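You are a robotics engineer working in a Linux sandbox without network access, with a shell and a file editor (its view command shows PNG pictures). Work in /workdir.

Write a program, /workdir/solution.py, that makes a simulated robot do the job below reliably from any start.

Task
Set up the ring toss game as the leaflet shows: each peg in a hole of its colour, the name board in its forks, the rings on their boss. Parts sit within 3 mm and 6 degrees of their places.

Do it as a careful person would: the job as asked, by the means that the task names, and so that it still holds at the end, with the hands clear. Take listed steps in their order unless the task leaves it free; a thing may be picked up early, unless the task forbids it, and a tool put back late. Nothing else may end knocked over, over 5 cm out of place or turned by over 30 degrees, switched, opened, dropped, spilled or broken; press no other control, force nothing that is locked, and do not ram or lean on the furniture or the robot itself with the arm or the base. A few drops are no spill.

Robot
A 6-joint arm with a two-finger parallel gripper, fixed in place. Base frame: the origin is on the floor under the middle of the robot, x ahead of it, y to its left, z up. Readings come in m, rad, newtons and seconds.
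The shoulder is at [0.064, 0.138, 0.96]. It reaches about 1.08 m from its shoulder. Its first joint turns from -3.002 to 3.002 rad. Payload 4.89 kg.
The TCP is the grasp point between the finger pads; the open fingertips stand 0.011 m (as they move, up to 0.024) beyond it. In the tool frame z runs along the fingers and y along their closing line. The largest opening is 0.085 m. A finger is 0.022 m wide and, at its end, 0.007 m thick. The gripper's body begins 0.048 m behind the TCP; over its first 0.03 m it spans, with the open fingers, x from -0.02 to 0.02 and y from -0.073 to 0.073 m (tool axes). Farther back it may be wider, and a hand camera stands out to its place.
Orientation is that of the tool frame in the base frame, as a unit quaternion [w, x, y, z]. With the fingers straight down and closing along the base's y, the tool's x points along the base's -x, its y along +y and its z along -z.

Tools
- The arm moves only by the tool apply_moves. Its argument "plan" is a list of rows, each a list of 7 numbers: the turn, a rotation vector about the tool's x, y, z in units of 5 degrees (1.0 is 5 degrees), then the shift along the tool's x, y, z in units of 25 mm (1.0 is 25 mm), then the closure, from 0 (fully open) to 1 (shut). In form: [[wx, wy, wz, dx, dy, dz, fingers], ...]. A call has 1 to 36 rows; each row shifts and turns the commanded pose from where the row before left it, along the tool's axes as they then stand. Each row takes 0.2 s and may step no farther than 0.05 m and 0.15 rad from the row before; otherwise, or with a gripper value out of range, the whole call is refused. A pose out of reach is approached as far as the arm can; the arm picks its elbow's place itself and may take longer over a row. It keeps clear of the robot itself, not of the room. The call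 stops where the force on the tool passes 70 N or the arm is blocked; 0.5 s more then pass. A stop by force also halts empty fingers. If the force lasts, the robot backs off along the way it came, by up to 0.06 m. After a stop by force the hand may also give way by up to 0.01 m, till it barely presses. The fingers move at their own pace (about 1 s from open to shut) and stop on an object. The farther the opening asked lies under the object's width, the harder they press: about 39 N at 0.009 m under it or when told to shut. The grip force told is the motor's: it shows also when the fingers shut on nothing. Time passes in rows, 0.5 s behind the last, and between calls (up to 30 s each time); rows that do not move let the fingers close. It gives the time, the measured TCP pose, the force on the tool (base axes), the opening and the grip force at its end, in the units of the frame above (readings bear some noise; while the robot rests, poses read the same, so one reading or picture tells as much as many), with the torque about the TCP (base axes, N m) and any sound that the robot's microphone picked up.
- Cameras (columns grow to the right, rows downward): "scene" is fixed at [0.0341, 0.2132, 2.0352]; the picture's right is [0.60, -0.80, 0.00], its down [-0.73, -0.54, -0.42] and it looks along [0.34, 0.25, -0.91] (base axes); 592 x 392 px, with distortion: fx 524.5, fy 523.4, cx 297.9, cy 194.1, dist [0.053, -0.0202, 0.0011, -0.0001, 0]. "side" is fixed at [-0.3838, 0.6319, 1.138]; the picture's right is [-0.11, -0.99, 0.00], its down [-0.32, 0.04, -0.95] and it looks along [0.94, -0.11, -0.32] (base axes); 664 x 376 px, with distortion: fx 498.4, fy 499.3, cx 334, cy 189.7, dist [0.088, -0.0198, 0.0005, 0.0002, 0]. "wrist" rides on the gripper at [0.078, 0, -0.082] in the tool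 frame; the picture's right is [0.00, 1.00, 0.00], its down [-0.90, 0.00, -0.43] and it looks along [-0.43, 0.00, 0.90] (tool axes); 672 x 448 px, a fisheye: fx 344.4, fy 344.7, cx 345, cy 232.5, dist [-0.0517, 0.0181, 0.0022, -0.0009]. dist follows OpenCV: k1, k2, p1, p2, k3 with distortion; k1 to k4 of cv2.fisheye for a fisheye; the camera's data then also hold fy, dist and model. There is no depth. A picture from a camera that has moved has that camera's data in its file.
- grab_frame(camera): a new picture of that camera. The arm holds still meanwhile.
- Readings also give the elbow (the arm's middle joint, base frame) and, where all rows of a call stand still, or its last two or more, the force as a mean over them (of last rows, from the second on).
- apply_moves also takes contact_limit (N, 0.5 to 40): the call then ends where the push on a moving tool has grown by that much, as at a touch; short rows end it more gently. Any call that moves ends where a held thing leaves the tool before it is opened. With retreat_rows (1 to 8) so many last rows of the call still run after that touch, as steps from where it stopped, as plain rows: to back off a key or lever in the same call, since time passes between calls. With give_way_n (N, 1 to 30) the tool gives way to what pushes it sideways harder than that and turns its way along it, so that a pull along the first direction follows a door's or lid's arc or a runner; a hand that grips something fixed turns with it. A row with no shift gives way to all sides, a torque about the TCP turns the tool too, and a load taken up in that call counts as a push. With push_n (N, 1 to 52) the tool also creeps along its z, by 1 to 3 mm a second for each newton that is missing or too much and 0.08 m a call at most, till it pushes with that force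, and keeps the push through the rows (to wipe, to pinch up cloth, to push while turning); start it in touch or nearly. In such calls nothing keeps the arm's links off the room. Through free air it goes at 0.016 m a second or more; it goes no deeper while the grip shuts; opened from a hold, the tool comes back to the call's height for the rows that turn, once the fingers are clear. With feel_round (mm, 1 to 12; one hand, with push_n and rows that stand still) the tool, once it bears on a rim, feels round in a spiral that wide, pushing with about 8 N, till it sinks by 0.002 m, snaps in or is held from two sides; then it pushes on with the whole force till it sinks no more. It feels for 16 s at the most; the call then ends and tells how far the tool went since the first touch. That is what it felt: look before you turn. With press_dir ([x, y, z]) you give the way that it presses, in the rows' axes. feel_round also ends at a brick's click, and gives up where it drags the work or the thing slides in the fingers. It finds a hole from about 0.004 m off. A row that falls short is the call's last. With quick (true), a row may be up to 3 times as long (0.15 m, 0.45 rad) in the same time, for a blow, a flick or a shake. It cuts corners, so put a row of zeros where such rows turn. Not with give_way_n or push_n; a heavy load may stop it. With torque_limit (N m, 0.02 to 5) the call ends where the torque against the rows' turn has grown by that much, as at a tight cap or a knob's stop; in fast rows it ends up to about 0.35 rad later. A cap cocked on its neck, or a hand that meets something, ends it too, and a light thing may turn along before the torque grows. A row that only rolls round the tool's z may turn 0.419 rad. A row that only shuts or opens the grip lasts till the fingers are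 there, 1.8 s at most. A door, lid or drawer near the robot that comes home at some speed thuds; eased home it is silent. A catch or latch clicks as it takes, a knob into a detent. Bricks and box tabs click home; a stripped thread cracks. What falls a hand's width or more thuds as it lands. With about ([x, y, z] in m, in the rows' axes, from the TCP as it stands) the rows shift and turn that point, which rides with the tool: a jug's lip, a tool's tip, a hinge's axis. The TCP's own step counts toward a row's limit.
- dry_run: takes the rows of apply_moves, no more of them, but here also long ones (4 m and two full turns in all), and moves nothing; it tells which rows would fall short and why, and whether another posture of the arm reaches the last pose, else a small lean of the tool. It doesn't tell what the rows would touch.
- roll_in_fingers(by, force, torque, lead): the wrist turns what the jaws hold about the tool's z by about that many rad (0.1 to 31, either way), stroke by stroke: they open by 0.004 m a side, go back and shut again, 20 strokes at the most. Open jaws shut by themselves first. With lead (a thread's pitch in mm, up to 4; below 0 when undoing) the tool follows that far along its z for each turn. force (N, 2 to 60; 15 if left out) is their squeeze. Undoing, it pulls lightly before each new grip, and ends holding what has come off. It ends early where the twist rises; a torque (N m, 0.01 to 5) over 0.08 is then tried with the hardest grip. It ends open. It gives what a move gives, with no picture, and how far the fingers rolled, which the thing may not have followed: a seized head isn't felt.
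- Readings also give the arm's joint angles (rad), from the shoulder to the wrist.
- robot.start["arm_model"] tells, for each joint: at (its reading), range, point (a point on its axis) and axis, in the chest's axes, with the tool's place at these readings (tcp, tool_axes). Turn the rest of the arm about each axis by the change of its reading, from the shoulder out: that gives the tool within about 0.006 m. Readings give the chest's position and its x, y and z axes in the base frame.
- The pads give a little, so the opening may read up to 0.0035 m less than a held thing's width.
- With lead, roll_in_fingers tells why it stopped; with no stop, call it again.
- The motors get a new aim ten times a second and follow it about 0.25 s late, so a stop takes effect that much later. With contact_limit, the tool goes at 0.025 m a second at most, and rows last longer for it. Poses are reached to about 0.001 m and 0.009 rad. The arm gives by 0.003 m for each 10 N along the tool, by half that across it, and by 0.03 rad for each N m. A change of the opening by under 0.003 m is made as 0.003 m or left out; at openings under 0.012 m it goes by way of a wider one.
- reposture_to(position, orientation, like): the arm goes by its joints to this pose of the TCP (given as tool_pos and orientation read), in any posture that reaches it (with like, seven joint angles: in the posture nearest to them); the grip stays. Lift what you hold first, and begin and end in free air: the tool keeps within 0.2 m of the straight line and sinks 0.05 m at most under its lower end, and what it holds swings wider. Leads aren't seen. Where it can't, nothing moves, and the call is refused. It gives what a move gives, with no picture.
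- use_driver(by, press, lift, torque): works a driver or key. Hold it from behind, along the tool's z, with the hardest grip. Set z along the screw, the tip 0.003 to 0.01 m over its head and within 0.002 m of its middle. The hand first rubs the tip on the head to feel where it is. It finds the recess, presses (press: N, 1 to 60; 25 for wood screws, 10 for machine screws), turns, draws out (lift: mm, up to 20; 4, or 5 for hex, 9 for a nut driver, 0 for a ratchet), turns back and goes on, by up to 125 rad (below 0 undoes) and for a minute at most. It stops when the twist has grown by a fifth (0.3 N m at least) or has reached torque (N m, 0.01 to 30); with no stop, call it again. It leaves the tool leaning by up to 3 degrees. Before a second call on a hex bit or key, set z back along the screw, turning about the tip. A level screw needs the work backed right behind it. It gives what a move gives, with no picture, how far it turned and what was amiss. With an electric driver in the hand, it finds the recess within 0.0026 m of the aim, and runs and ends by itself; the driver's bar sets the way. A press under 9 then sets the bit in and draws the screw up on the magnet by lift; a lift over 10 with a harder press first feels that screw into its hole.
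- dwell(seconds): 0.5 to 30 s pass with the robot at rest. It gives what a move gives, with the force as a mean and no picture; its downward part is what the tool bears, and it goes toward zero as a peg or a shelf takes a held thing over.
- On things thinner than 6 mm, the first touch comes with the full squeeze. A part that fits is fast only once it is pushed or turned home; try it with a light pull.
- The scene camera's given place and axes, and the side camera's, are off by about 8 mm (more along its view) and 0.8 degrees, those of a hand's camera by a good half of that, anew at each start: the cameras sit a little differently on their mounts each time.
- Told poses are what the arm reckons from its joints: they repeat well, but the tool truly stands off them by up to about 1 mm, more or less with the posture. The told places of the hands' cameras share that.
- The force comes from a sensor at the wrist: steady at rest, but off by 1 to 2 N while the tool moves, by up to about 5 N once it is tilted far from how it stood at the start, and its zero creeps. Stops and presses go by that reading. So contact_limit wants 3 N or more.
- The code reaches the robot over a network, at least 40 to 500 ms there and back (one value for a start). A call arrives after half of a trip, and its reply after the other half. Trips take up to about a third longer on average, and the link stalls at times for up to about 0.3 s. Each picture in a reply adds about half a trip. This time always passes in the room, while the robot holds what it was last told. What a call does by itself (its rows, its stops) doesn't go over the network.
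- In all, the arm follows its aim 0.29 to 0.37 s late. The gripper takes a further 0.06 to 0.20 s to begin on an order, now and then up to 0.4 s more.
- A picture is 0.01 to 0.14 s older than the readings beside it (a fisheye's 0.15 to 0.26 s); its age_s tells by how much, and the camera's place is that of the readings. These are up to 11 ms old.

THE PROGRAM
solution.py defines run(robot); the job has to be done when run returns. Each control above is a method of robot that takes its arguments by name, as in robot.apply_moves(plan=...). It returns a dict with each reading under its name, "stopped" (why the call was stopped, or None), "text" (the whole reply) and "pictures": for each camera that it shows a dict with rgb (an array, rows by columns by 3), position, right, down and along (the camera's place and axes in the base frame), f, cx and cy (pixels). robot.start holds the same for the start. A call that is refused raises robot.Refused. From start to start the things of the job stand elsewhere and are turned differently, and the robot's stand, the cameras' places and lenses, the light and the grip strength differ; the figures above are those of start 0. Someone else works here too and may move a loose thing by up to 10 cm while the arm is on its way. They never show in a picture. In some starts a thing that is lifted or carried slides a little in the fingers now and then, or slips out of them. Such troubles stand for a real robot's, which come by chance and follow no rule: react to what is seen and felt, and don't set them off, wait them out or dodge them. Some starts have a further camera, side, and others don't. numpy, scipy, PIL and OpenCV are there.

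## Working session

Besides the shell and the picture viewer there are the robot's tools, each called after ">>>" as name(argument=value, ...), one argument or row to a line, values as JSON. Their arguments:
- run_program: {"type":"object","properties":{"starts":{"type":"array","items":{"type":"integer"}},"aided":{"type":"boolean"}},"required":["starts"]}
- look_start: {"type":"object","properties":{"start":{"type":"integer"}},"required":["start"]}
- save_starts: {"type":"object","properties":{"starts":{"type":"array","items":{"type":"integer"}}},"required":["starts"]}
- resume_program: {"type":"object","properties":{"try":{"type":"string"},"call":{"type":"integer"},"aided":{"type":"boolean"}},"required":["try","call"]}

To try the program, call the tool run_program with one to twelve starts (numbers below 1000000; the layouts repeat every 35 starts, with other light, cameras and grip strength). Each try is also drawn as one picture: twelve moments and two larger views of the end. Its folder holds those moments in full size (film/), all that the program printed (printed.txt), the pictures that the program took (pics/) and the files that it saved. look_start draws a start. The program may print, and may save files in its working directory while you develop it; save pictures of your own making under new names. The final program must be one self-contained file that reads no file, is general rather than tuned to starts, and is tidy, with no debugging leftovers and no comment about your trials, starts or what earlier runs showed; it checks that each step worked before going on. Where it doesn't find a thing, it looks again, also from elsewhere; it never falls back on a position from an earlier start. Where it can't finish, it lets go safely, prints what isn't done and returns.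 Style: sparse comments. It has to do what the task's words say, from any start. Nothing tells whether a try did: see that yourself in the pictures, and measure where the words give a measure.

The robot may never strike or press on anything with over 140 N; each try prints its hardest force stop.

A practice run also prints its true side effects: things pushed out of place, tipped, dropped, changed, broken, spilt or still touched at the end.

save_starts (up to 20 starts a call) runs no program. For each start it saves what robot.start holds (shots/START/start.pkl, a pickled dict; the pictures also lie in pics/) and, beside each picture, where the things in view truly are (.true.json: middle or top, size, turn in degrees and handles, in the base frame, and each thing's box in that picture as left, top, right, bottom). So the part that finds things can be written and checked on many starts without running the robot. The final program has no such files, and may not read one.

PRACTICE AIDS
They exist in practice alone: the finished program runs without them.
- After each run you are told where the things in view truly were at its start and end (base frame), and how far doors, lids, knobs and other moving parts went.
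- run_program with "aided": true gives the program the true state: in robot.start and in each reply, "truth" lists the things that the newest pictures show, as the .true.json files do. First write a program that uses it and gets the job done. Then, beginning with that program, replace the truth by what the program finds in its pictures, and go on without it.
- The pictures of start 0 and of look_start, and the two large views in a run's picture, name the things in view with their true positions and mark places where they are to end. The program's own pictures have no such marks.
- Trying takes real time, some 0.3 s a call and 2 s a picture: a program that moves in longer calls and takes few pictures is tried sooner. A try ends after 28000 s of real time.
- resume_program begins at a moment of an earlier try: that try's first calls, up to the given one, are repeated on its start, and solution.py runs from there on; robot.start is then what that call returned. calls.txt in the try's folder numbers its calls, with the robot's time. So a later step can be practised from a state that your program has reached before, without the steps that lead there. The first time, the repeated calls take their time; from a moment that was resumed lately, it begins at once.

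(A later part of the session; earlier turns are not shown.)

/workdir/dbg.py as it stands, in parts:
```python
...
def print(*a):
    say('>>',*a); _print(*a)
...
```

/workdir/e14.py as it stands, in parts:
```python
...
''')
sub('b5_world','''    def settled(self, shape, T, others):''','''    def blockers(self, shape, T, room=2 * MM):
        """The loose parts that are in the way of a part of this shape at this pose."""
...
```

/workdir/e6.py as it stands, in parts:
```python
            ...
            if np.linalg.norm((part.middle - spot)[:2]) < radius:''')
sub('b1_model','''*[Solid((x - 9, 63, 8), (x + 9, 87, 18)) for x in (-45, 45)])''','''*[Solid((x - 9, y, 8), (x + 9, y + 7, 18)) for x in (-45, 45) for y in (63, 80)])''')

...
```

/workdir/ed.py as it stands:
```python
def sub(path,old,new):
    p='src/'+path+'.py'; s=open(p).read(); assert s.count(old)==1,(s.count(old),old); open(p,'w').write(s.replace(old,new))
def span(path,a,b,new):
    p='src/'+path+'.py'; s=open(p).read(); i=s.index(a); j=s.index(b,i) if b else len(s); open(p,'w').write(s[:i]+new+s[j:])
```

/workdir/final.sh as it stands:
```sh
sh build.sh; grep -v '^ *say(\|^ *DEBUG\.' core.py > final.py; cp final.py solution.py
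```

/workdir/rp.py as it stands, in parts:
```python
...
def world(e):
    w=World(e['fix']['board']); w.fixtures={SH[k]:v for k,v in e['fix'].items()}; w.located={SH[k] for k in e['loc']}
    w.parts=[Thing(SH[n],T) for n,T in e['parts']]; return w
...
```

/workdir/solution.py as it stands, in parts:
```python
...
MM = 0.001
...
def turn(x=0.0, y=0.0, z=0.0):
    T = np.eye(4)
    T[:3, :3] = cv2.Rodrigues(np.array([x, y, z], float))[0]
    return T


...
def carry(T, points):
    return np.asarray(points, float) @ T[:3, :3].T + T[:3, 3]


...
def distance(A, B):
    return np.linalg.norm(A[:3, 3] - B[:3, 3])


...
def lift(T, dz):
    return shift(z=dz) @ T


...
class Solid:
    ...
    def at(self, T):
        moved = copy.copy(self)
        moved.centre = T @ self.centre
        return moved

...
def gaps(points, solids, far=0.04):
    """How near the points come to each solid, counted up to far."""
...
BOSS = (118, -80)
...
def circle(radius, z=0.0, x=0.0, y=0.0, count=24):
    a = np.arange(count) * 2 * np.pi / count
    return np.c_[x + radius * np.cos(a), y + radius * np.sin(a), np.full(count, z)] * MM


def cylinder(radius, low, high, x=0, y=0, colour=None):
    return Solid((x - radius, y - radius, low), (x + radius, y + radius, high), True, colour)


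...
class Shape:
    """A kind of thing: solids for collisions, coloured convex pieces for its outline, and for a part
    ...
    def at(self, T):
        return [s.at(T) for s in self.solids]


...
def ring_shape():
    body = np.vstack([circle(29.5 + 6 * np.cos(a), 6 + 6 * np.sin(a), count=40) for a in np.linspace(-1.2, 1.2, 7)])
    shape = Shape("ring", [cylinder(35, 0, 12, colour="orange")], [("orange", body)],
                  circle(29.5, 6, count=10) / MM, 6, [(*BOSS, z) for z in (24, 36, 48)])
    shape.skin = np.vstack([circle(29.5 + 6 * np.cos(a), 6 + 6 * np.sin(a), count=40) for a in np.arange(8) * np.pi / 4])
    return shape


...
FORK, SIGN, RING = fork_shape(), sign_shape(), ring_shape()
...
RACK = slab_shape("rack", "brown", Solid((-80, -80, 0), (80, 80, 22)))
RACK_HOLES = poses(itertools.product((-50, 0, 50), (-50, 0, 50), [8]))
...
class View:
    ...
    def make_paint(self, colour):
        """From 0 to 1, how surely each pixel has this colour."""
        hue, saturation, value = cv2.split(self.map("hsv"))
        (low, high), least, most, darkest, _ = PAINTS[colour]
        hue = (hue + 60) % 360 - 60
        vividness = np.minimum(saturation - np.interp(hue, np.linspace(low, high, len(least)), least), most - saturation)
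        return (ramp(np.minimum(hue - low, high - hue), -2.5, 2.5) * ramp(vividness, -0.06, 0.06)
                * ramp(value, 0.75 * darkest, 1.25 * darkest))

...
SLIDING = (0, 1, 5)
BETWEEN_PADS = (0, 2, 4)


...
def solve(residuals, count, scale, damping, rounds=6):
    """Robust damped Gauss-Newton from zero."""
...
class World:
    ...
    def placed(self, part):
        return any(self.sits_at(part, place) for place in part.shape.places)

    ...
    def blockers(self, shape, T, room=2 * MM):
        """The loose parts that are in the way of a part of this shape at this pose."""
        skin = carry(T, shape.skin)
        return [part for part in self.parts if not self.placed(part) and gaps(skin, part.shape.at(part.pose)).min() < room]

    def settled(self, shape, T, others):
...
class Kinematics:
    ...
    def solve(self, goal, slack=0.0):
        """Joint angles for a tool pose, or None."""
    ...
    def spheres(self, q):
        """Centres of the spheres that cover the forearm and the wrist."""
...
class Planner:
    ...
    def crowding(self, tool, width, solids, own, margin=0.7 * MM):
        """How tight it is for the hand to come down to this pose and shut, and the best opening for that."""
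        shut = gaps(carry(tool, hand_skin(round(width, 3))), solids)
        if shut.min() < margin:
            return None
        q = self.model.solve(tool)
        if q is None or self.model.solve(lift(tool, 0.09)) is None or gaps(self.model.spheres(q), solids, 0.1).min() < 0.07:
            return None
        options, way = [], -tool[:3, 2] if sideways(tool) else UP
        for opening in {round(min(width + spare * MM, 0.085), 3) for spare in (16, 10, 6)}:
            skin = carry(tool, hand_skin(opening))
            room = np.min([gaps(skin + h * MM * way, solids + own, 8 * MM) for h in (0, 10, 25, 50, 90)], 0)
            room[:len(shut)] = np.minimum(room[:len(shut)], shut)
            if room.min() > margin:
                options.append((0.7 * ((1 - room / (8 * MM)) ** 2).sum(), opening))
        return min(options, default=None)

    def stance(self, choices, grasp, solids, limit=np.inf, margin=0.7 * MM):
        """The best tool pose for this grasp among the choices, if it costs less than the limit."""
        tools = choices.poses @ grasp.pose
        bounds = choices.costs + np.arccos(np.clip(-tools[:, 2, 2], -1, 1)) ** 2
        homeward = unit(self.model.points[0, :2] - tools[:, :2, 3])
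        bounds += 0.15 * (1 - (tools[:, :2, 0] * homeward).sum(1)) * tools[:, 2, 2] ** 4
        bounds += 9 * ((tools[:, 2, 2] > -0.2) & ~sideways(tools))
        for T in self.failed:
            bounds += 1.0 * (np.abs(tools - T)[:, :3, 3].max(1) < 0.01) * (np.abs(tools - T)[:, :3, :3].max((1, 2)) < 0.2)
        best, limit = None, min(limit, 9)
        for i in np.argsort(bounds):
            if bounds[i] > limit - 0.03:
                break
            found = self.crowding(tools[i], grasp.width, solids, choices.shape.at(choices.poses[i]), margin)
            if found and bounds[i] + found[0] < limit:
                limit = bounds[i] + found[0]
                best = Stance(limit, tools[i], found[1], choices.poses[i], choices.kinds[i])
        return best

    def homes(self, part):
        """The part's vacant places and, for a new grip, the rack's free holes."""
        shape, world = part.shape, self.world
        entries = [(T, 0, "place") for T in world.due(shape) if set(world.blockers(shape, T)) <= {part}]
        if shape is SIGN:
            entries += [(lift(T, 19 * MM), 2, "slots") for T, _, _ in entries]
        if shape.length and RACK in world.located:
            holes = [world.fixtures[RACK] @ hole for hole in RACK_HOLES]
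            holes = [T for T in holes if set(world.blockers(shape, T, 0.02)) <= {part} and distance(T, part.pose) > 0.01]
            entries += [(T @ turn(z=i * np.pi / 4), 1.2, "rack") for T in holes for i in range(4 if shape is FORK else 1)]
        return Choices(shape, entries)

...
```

```bash
cd /workdir && cat src/e_job.py; cat build.sh
```

```text
# ---------------------------------------------------------------- the job

class Job:
    def __init__(self, robot):
        self.robot, self.arm = robot, Arm(robot)
        self.mount = np.eye(4)
        self.world = self.planner = None
        self.held = self.grasp = None
        self.doubted = np.zeros(3)
        self.searched = False

    # ---- looking

    def snap(self):
        picture = self.robot.grab_frame(camera="wrist")["pictures"]["wrist"]
        return View(picture, self.mount, [s.at(self.arm.pose) for s in finger_solids(self.arm.width)])

    def views(self, spot, count, reach=0.2):
        views = []
        for tool in self.planner.viewpoints(spot, count, self.arm.aim, reach):
            self.hover(tool, 0)
            if distance(tool, self.arm.aim) > 5 * MM:
                self.move([tool])
            views.append(self.snap())
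        return views

    def look(self, spot, count, radius):
        self.world.update(self.views(spot, count, 0.2 + radius / 2), spot, radius)

    def spot_board(self):
        """The board's rough pose, from any camera."""
        pictures, home = dict(self.robot.start["pictures"]), self.arm.aim
        for angle in (0, 0.5, 1.0, 1.5, -0.5, -1.0, -1.5):
            if angle:
                self.arm.follow(self.arm.swing(self.arm.aim, turn(z=angle) @ home))
                pictures = {name: self.robot.grab_frame(camera=name)["pictures"][name] for name in pictures}
            found = []
            for view in map(View, pictures.values()):
                heights = [z for z in view.eye[2] - np.geomspace(0.15, 1.7, 45) if 0.55 < z < 0.95]
                found.append(search_board(view, heights, (0.3, 0.3 * np.sign(angle + 0.1)), 0.8))
            score, board = max(found, key=lambda entry: entry[0])
            if score > 3.3:
                return board
        raise Trouble("the board is nowhere to be seen")

    def locate_board(self):
        """Finds the board closely, and with it how the wrist camera sits on its mount."""
        board = self.spot_board()
        for count, reach in ((1, 0.4), (6, 0.25), (6, 0.25), (6, 0.28)):
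            self.world = World(board)
            self.planner = Planner(self.arm.model, self.world)
            sightings = []
            for view in self.views(carry(board, (-0.035, -0.01, BOARD_TOP)), count, reach):
                heights = board[2, 3] + np.arange(-0.07, 0.08, 0.02) * (1 if count == 1 else 0.3)
                score, rough = search_board(view, heights, board[:2, 3], 0.33)
                if score > 2.5:
                    rough = fit([view], BOARD, rough, FREE, (), (10, 5, 2), 0.01)
                    sightings.append(Edges(view, BOARD, rough, 2))
                    board = shift(*rough[:3, 3]) @ turn(z=heading(rough))
            if len(sightings) > 3:
                mount, fine, error = calibrate(sightings, board)
                say("calibration", len(sightings), error, mount[:3, 3] / MM, fine[:3, 3] / MM)
                if error < 0.8:
                    self.mount, self.world.fixtures[BOARD] = mount, fine
                    return
        raise Trouble("the board can't be made out")

    def search(self, done):
        """Looks over the table, nearest spots first, till done() holds."""
        near = self.world.last_seen
        grid = [(x, y) for x in (-0.28, 0.3) for y in (0.04, -0.17, 0.25)]
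        grid += [(0, 0), (0, -0.2), (-0.52, 0.15), (-0.52, -0.1), (0.55, 0.15), (0.55, -0.1)]
        spots = sorted(carry(self.world.board, [(x, y, 0.03) for x, y in grid]), key=lambda s: np.linalg.norm(s - near))
        for spot in [np.r_[near[:2], self.world.table + 0.03], *spots]:
            self.look(spot, 4, 0.2)
            say("search", [len(self.world.of(s)) for s in STEPS])
            if done():
                return True
        return False

    def survey(self):
        for x in (0.3, -0.28):
            self.look(carry(self.world.board, (x, 0.04, 0.03)), 4, 0.2)
        if not {RACK, TRAY} <= self.world.located:
            self.search(lambda: {RACK, TRAY} <= self.world.located)

    # ---- moving

    def move(self, path, step=0.04, **options):
        stopped = self.arm.follow(path, step, **options)
        self.check_grip()
        say(*["stopped", stopped[:120]] if stopped and "as much as was asked" not in stopped else [])
        if stopped and not options:
            raise Trouble("the arm was stopped")
        return stopped

    def check_grip(self):
        if self.held and self.arm.width < self.grasp.width - 4 * MM:
            name, self.held = self.held.shape.name, None
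            self.world.last_seen, self.searched = self.arm.pose[:3, 3], False
            raise Trouble(f"a {name} slipped out of the fingers")

    def hover(self, goal, rise):
        """Goes by the lowest clear way to a point over the goal, at least rise above it."""
        if sideways(goal) != sideways(self.arm.aim):
            self.flip_wrist(goal)
        start, skin = self.arm.aim, hand_skin(round(self.arm.width, 3))
        if self.held:
            skin = np.vstack([skin, carry(invert(self.grasp.pose), self.held.shape.skin)])
        floors = [0] if self.held and self.world.missing() == 1 else [HEADROOM, 0]
        for floor, bow in itertools.product(floors, (0, 0.05, 0.1, 0.2)):
            line = self.arm.swing(start, lift(goal, rise), bow)
            if path := line and self.planner.arch(line, skin, self.world.table + floor):
                break
        else:
            raise Trouble("there is no clear way")
        if path[0][2, 3] > start[2, 3] + MM:
            self.move(path[:1], 0.025)
        if not np.allclose(path[0], path[-1], atol=1e-4):
            self.move(path[1:], 0.03 if self.held else 0.045)

    def flip_wrist(self, goal):
        board = self.world.board
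        down = hand_down(carry(board, (-0.035, -0.05, 0.3)), heading(board) - np.pi / 2)
        level = at_height(goal if sideways(goal) else self.arm.aim, down[2, 3]) @ shift(z=-0.08)
        self.hover(down if sideways(goal) else level, 0)
        self.arm.reposture(level if sideways(goal) else down)
        say("  flipped", self.arm.reading["stopped"], np.array(self.arm.reading["joint angles"]), self.arm.width / MM)
        self.check_grip()

    def lower(self, goal, past=0.0):
        """Feels its way down to the goal, or a little past it; tells how far above the goal it ended."""
        self.move([at_height(goal, self.arm.aim[2, 3])], 0.01)
        for _ in range(4):
            before = self.arm.pose[2, 3]
            stopped = self.move([lift(goal, -past)], 0.004, contact_limit=4)
            height = self.arm.pose[2, 3] - goal[2, 3]
            if not stopped or height < 2 * MM or before - self.arm.pose[2, 3] < MM:
                break
        return height

    def rise(self, height):
        self.move([lift(self.arm.aim, height)], 0.007)

    # ---- handling

    def confirm(self, part):
        """Checks that the part is still where it was seen."""
        view = self.snap()
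        tolerance = 0.6 / np.linalg.norm(view.eye - part.middle)
        (expected,), (backed,) = agreement([view], part.shape, part.pose, self.world.solids(part), tolerance)
        say("  confirm", expected, backed / (expected + 1))
        if expected > 20 and backed < 0.3 * expected and np.linalg.norm(part.middle - self.doubted) > 2 * MM:
            self.doubted = part.middle
            raise Trouble(f"a {part.shape.name} was moved")

    def drag(self, part):
        tool, move = self.planner.drag(part)
        say("drag", part.shape.name, move / MM)
        self.hover(tool, 0.03)
        self.arm.grip(0)
        self.confirm(part)
        height = self.lower(tool, 5 * MM)
        say("  pressed", height / MM, self.arm.reading["wrist_force"])
        if height < 4.5 * MM:
            self.move([self.arm.aim, shift(*move) @ self.arm.aim], 0.003, contact_limit=15, **self.arm.pressing(5))
            self.arm.resync()
            say("  dragged", self.arm.reading["wrist_force"])
            part.pose = shift(*(self.arm.pose - tool)[:2, 3]) @ part.pose
        self.rise(0.03)

    def take(self, part, grasp, stance):
        say("take", part.shape.name, grasp.width / MM, stance.opening / MM, np.degrees(lean(part.pose)), np.degrees(np.pi - lean(stance.tool)), grasp.cost, stance.cost)
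        self.hover(stance.tool, 0.03)
        self.arm.grip(stance.opening)
        idle = self.arm.load
        self.confirm(part)
        self.planner.failed.append(stance.tool)
        if self.lower(stance.tool) > 2.5 * MM:
            raise Trouble(f"something is in the way of a {part.shape.name}")
        self.confirm(part)
        self.arm.grip(0)
        width, pose = self.arm.width, stance.part
        if abs(width - grasp.width) > 4.5 * MM:
            self.arm.grip(stance.opening)
            raise Trouble(f"the fingers missed a {part.shape.name}")
        if part.shape is FORK and grasp.width < 0.03 and (width > 21 * MM) != (grasp.width > 21 * MM):
            pose = pose @ turn(z=np.pi / 2)
        # The pads centre the part and square it to themselves.
        error = invert(stance.tool) @ self.arm.pose
        planned = invert(pose) @ stance.tool
        self.grasp = Grasp(planned @ shift(error[0, 3], 0, error[2, 3]) @ turn(y=rotvec(error)[1]), width, 0)
        self.held = part
        self.world.parts.remove(part)
        self.rise(0.025)
        say("  load", self.arm.load - idle)
        if self.arm.load > idle + 2.5:
            self.rise(-0.025)
            self.release(stance.opening, pose)
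            raise Trouble(f"a {part.shape.name} sticks where it stands")
        self.planner.failed.pop()

    def inspect(self):
        """Looks at how the part sits in the fingers; gives the picture."""
        view, tool, shape = self.snap(), self.arm.pose, self.held.shape
        before = invert(self.grasp.pose)
        held = before if shape is RING else in_hand(view, shape, tool, before, self.world.solids())
        say(*["  in hand", (held - before)[:3, 3] / MM, np.degrees(rotvec(held @ invert(before))[1])] * int(distance(held, before) > 1e-4))
        self.grasp.pose = invert(held)
        view.hand += shape.at(tool @ held)
        return view

    def aim_at(self, stance):
        """Brings the part over the stance's target; the target, or None if it has to be chosen anew."""
        world, target = self.world, stance.part
        self.hover(target @ self.grasp.pose, 0.055)
        view, board = self.inspect(), world.board
        if world.track_board([view], stance.kind == "place"):
            return None
        if stance.kind == "place":
            target = world.board @ invert(board) @ target
        clear = self.planner.crowding(target @ self.grasp.pose, self.grasp.width, world.solids(), [], -2 * MM)
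        return target if clear else None

    def seat(self, target, kind):
        """Lowers the held part onto its target; tells whether it is in far enough to be let go."""
        shape = self.held.shape
        slack, past = (3 * MM, 0) if kind == "slots" else ({SIGN: 10, RING: 6}.get(shape, 9) * MM, 6 * MM)
        height = self.lower(target @ self.grasp.pose, past)
        say("  touch", kind, height / MM)
        if kind == "rest" or height < slack:
            return True
        self.inspect()
        height = (self.arm.pose - target @ self.grasp.pose)[2, 3]
        if height > 30 * MM:
            self.world.last_seen = target[:3, 3]
            raise Trouble(f"something is in the way of a {shape.name}")
        if slack < height < 20 * MM and shape.length:
            self.arm.feel_round()
            self.check_grip()
            height = (self.arm.pose - target @ self.grasp.pose)[2, 3]
            say("  felt", height / MM, (self.arm.pose - target @ self.grasp.pose)[:2, 3] / MM)
        return height < slack

    def put(self):
        part = self.held
        self.hover(self.arm.aim, 0)
        self.inspect()
        for x, y in ((0, 0), (0, 0), (2, 0), (-2, 0), (0, 2), (0, -2), (3, 2), (-3, -2)):
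            stance = self.planner.put(part, self.grasp)
            say("put", stance.kind, np.degrees(np.pi - lean(stance.tool)), stance.cost)
            target = self.aim_at(stance)
            if target is None:
                continue
            if self.seat(shift(*self.world.board[:3, :2] @ (x * MM, y * MM)) @ target, stance.kind):
                self.release(stance.opening, target)
                return
            self.rise(0.025)
        raise Trouble(f"a {part.shape.name} won't go in")

    def release(self, opening, pose):
        part, self.held = self.held, None
        part.pose = pose
        self.world.parts.append(part)
        self.arm.grip(opening)
        if sideways(self.arm.aim):
            self.move([self.arm.aim @ shift(z=-0.03)], 0.003, contact_limit=8)
        self.rise(0.03)

    def recover(self):
        """Sets down what is still held, as gently as can be, and lifts the hand."""
        if self.held:
            try:
                stance = self.planner.stance(self.planner.rests(self.held), self.grasp, self.world.solids())
                if stance:
                    self.hover(stance.tool, 0.03)
                self.lower(stance.tool if stance else at_height(self.arm.aim, self.world.table), 6 * MM)
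                self.release(self.grasp.width + 0.012, self.arm.pose @ invert(self.grasp.pose))
            except Trouble:
                self.held = None
        if self.arm.width < 0.012:
            self.arm.grip(0.012)
        if self.arm.aim[2, 3] < self.world.table + HEADROOM:
            self.arm.follow([lift(self.arm.aim, 0.03)], 0.007)

    # ---- the leaflet's steps

    def fetch(self, part):
        known = len(self.world.parts)
        self.look(part.middle, 2 if lean(part.pose) < 0.1 else 4, 0.02)
        if part in self.world.parts and not self.world.placed(part) and len(self.world.parts) >= known:
            if plan := self.planner.pick(part):
                self.take(part, *plan)
                self.put()
            else:
                self.drag(part)

    def step(self, shape):
        world, tries = self.world, collections.Counter()

        def loose():
            return [part for part in world.of(shape) if not world.placed(part)]

        def awkwardness(part):
            return tries[part] // 2 + lean(part.pose) - 2 * world.on_board(part) + np.linalg.norm(part.middle)

        for _ in range(3 * len(shape.places) + 12):
            try:
                if world.missing() and not self.searched:
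                    self.searched = not self.search(lambda: not world.missing())
                elif not world.vacancies(shape):
                    self.look(carry(world.board, np.mean(shape.places, 0)[:3, 3] + 0.03 * UP), 3, 0.14)
                    if not world.vacancies(shape):
                        return
                elif loose():
                    blockers = [part for T in world.due(shape) for part in world.blockers(shape, T) if tries[part] < 3]
                    part = min(blockers or loose(), key=awkwardness)
                    tries[part] += 1
                    if tries[part] > 8:
                        return
                    self.fetch(part)
                elif not self.search(lambda: loose() or not world.vacancies(shape)):
                    print(f"A {shape.name} is nowhere to be seen.")
                    return
            except (Trouble, self.robot.Refused) as trouble:
                print(f"Trying again: {trouble}.")
                self.recover()

    def work(self):
        self.locate_board()
        self.survey()
        say("survey", [len(self.world.of(s)) for s in STEPS], [k.name for k in self.world.located])
        for _ in range(3):
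            for shape in STEPS:
                if self.world.due(shape):
                    self.step(shape)
            self.look(self.world.board[:3, 3] + 0.05 * UP, 4, 0.2)
            if not self.undone():
                return

    def undone(self):
        return [shape.name for shape in STEPS if not self.world or self.world.vacancies(shape)]


def run(robot):
    job = Job(robot)
    DEBUG.start(job)
    try:
        job.work()
    except (Trouble, robot.Refused) as trouble:
        print(f"Stopping: {trouble}.")
        if job.world:
            job.recover()
    print("Not done: " + ", ".join(job.undone()) + "." if job.undone() else "The game is set up.")
    DEBUG.end()
cat src/a_geom.py src/b*.py src/c*.py src/d*.py src/e*.py > core.py; cat core.py dbg.py > solution.py
```

```bash
cd /workdir && cp -r src src_v24 && cat > e19.py <<'EOF'
from ed import *
sub('b3_fit', "BETWEEN_PADS = (0, 2, 4)\n", "")
sub('b1_model', '''    body = np.vstack([circle(29.5 + 6 * np.cos(a), 6 + 6 * np.sin(a), count=40) for a in np.linspace(-1.2, 1.2, 7)])
    shape = Shape("ring", [cylinder(35, 0, 12, colour="orange")], [("orange", body)],
                  circle(29.5, 6, count=10) / MM, 6, [(*BOSS, z) for z in (24, 36, 48)])
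    shape.skin = np.vstack([circle(29.5 + 6 * np.cos(a), 6 + 6 * np.sin(a), count=40) for a in np.arange(8) * np.pi / 4])
''', '''    def tube(angles):
        return np.vstack([circle(29.5 + 6 * np.cos(a), 6 + 6 * np.sin(a), count=40) for a in angles])

    shape = Shape("ring", [cylinder(35, 0, 12, colour="orange")], [("orange", tube(np.linspace(-1.2, 1.2, 7)))],
                  circle(29.5, 6, count=10) / MM, 6, [(*BOSS, z) for z in (24, 36, 48)])
    shape.skin = tube(np.arange(8) * np.pi / 4)
''')
sub('b2_view', '''        vividness = np.minimum(saturation - np.interp(hue, np.linspace(low, high, len(least)), least), most - saturation)
''', '''        palest = np.interp(hue, np.linspace(low, high, len(least)), least)
        vividness = np.minimum(saturation - palest, most - saturation)
''')
sub('b5_world', '''        skin = carry(T, shape.skin)
        return [part for part in self.parts if not self.placed(part) and gaps(skin, part.shape.at(part.pose)).min() < room]
''', '''        skin, loose = carry(T, shape.skin), [part for part in self.parts if not self.placed(part)]
        return [part for part in loose if gaps(skin, part.shape.at(part.pose)).min() < room]
''')
sub('d_plan', '''        if q is None or self.model.solve(lift(tool, 0.09)) is None or gaps(self.model.spheres(q), solids, 0.1).min() < 0.07:
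            return None
''', '''        if q is None or self.model.solve(lift(tool, 0.09)) is None:
            return None
        if gaps(self.model.spheres(q), solids, 0.1).min() < 0.07:
            return None
''')
sub('d_plan', '''        for T in self.failed:
            bounds += 1.0 * (np.abs(tools - T)[:, :3, 3].max(1) < 0.01) * (np.abs(tools - T)[:, :3, :3].max((1, 2)) < 0.2)
''', '''        for apart in (np.abs(tools - T) for T in self.failed):
            bounds += (apart[:, :3, 3].max(1) < 0.01) & (apart[:, :3, :3].max((1, 2)) < 0.2)
''')
sub('d_plan', '''            holes = [world.fixtures[RACK] @ hole for hole in RACK_HOLES]
            holes = [T for T in holes if set(world.blockers(shape, T, 0.02)) <= {part} and distance(T, part.pose) > 0.01]
            entries += [(T @ turn(z=i * np.pi / 4), 1.2, "rack") for T in holes for i in range(4 if shape is FORK else 1)]
''', '''            for T in (world.fixtures[RACK] @ hole for hole in RACK_HOLES):
                if set(world.blockers(shape, T, 0.02)) <= {part} and distance(T, part.pose) > 0.01:
                    entries += [(T @ turn(z=i * np.pi / 4), 1.2, "rack") for i in range(4 if shape is FORK else 1)]
''')
EOF
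python e19.py && sh final.sh && awk 'length>120 {print FILENAME": "FNR": "$0}' solution.py; grep -n 'say(\|DEBUG\|open(\|pickle\|truth' solution.py; python -m pyflakes solution.py 2>&1 | head; python -c "import solution"; cat dry.py; wc solution.py
```

```text
python3.13: No module named pyflakes
from rp import *
import t11, time
def build(s,rng):
    W=t11.world(s)
    for x in tr.truth(s):
        sh=[k for k in STEPS if k.name in x['name']]
        if not sh or not x['tilt'] or 'toss' in x['name']: continue
        sh=sh[0]; opts=[]
        for a in np.radians(np.arange(0,360,5)):
            T=shift(*x['centre'])@turn(z=a)@turn(y=np.radians(x['tilt']))@shift(z=-sh.length/2)
            g=gaps(carry(T,sh.skin),W.solids()[1:]); g=g[g>-1].min()
            opts.append((abs(g) if x['tilt']<85 else max(0,-g-0.0005)+rng.random()*1e-5,a,T))
        W.parts.append(Thing(sh,min(opts,key=lambda o:o[0])[2]))
    return W
class FakeArm(Arm):
    def __init__(s,robot):
        s.robot=robot; s.reading=dict(robot.start); s.model=Kinematics(robot.start); s.closure=0; s.aim=Arm.pose.fget(s); s.w=0.085; s.rows=0; s.want=0; s.reading['wrist_force']=[0,0,0]; s.low=1
    pose=property(lambda s:s.aim); width=property(lambda s:s.w)
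    def follow(s,path,step=0.04,**o):
        for g in path:
            s.rows+=len(between(s.aim,g,step,min(0.13,6*step))); s.aim=g
            q=s.model.solve(g,0.2)
            if q is None: print('  UNREACHABLE',g[:3,3])
            else: r=np.array(s.reading['joint angles']); r[s.model.joints]=q; s.reading['joint angles']=r
        s.rows+=5
    def reposture(s,g): s.aim=g; s.reading['stopped']=None
    def grip(s,o): s.w=o if o else s.want
class Dry(Job):
    def __init__(s,W,st):
        class Rb: start=st
        Job.__init__(s,Rb); s.arm=FakeArm(Rb); s.world=W; s.planner=Planner(s.arm.model,W); s.out=[]; s.last_seen=W.board[:3,3]
        pick=s.planner.pick
        def p(part):
            r=pick(part)
            if not r: s.out.append('DRAG'); return None
            g,t=r; s.arm.want=g.width; s.out.append('%s%s %d'%(part.shape.name[:3],'' if lean(part.pose)<.1 else '(t%d%s)'%(np.degrees(lean(part.pose)),' ends' if g.width>.03 else ''),round(np.degrees(np.pi-lean(t.tool))))); return g,t
        s.planner.pick=p
    def snap(s): return None
    def confirm(s,p): pass
    def look(s,spot,count,radius):
        n=len(s.views(spot,count,0.2+radius/2))
        if n<count: s.out.append('VIEWS %d/%d'%(n,count))
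    def inspect(s): return None
    def lower(s,goal,past=0): s.move([goal],0.004); return 0
    def seat(s,target,kind):
        s.out[-1]+='/%d%s'%(round(np.degrees(np.pi-lean(target@s.grasp.pose))),'' if kind=='place' else ' '+kind); return Job.seat(s,target,kind)
core.agreement=lambda *a:([100],[100])
World.track_board=lambda *a:False
if __name__=='__main__':
  for a in sys.argv[1:]:
    s=int(a); t=time.time(); J=Dry(build(s%35,np.random.default_rng(s)),tr.start(s%35)); core.print=lambda m:J.out.append(m)
    for sh in STEPS:
        if len(J.world.of(sh))<len(sh.places): sh_places=sh.places; sh.places=sh.places; J.out.append('missing '+sh.name); continue
        J.step(sh)
    print(s,'%ds rows %d'%(time.time()-t,J.arm.rows),J.undone(),' | '.join(o for o in J.out if not o.endswith(' 0/0')),flush=True)
 1799 10424 84066 solution.py
```

```bash
cd /workdir && export OMP_NUM_THREADS=1 && cat > unused.py <<'EOF'
import ast,re,collections
s=open('solution.py').read(); t=ast.parse(s)
names=collections.Counter(re.findall(r'[A-Za-z_]\w*',s))
for n in ast.walk(t):
    if isinstance(n,(ast.FunctionDef,ast.ClassDef)) and names[n.name]<2 and not n.name.startswith(('make_','__')): print('unused',n.name)
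    if isinstance(n,ast.Name) and isinstance(n.ctx,ast.Store) and names[n.id]<2: print('unused var',n.id,n.lineno)
    if isinstance(n,ast.Attribute) and isinstance(n.ctx,ast.Store) and names[n.attr]<2: print('unused attr',n.attr,n.lineno)
    if isinstance(n,ast.FunctionDef):
        st=collections.Counter(x.id for x in ast.walk(n) if isinstance(x,ast.Name) and isinstance(x.ctx,ast.Load))
        for x in ast.walk(n):
            if isinstance(x,ast.Name) and isinstance(x.ctx,ast.Store) and x.id!='_' and not st[x.id]: print('local unused',n.name,x.id,x.lineno)
        for a in n.args.args:
            if a.arg not in('self','_') and not st[a.arg]: print('arg unused',n.name,a.arg)
EOF
python unused.py; (timeout 500 python dry.py 0 3 7 12 > d0.txt 2>&1 &) ; timeout 500 python dry.py 18 22 31 33 > d1.txt 2>&1; sleep 20; cat d0.txt d1.txt; tail -30 solution.py
```

```text
0 21s rows 3326 [] red(t90) 0/0 rest | red(t90) 30/60
3 22s rows 3396 [] red(t90) 30/60 | red(t90) 15/15 rest | red(t90) 30/60
7 14s rows 2971 [] blu 15/15 | red(t90) 30/60
12 13s rows 2878 [] blu 15/15 | blu 15/15
18 16s rows 3135 [] red(t54) 26/30 | red(t90) 45/45
22 20s rows 3164 [] blu 15/15 | blu 15/15 | yel 15/15 | red 30/30 | red(t50) 6/45 | red(t59) 13/60
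31 17s rows 3088 [] for(t90) 45/45 | blu 15/15 | red(t44) 17/30 | red(t48) 3/45
33 32s rows 3412 [] blu 15/15 | red(t90) 0/0 rest | red(t90) 30/60 | red(t90) 30/60 | red(t90) 30/60
                    print(f"A {shape.name} is nowhere to be seen.")
                    return
            except (Trouble, self.robot.Refused) as trouble:
                print(f"Trying again: {trouble}.")
                self.recover()

    def work(self):
        self.locate_board()
        self.survey()
        for _ in range(3):
            for shape in STEPS:
                if self.world.due(shape):
                    self.step(shape)
            self.look(self.world.board[:3, 3] + 0.05 * UP, 4, 0.2)
            if not self.undone():
                return

    def undone(self):
        return [shape.name for shape in STEPS if not self.world or self.world.vacancies(shape)]


def run(robot):
    job = Job(robot)
    try:
        job.work()
    except (Trouble, robot.Refused) as trouble:
        print(f"Stopping: {trouble}.")
        if job.world:
            job.recover()
    print("Not done: " + ", ".join(job.undone()) + "." if job.undone() else "The game is set up.")
```

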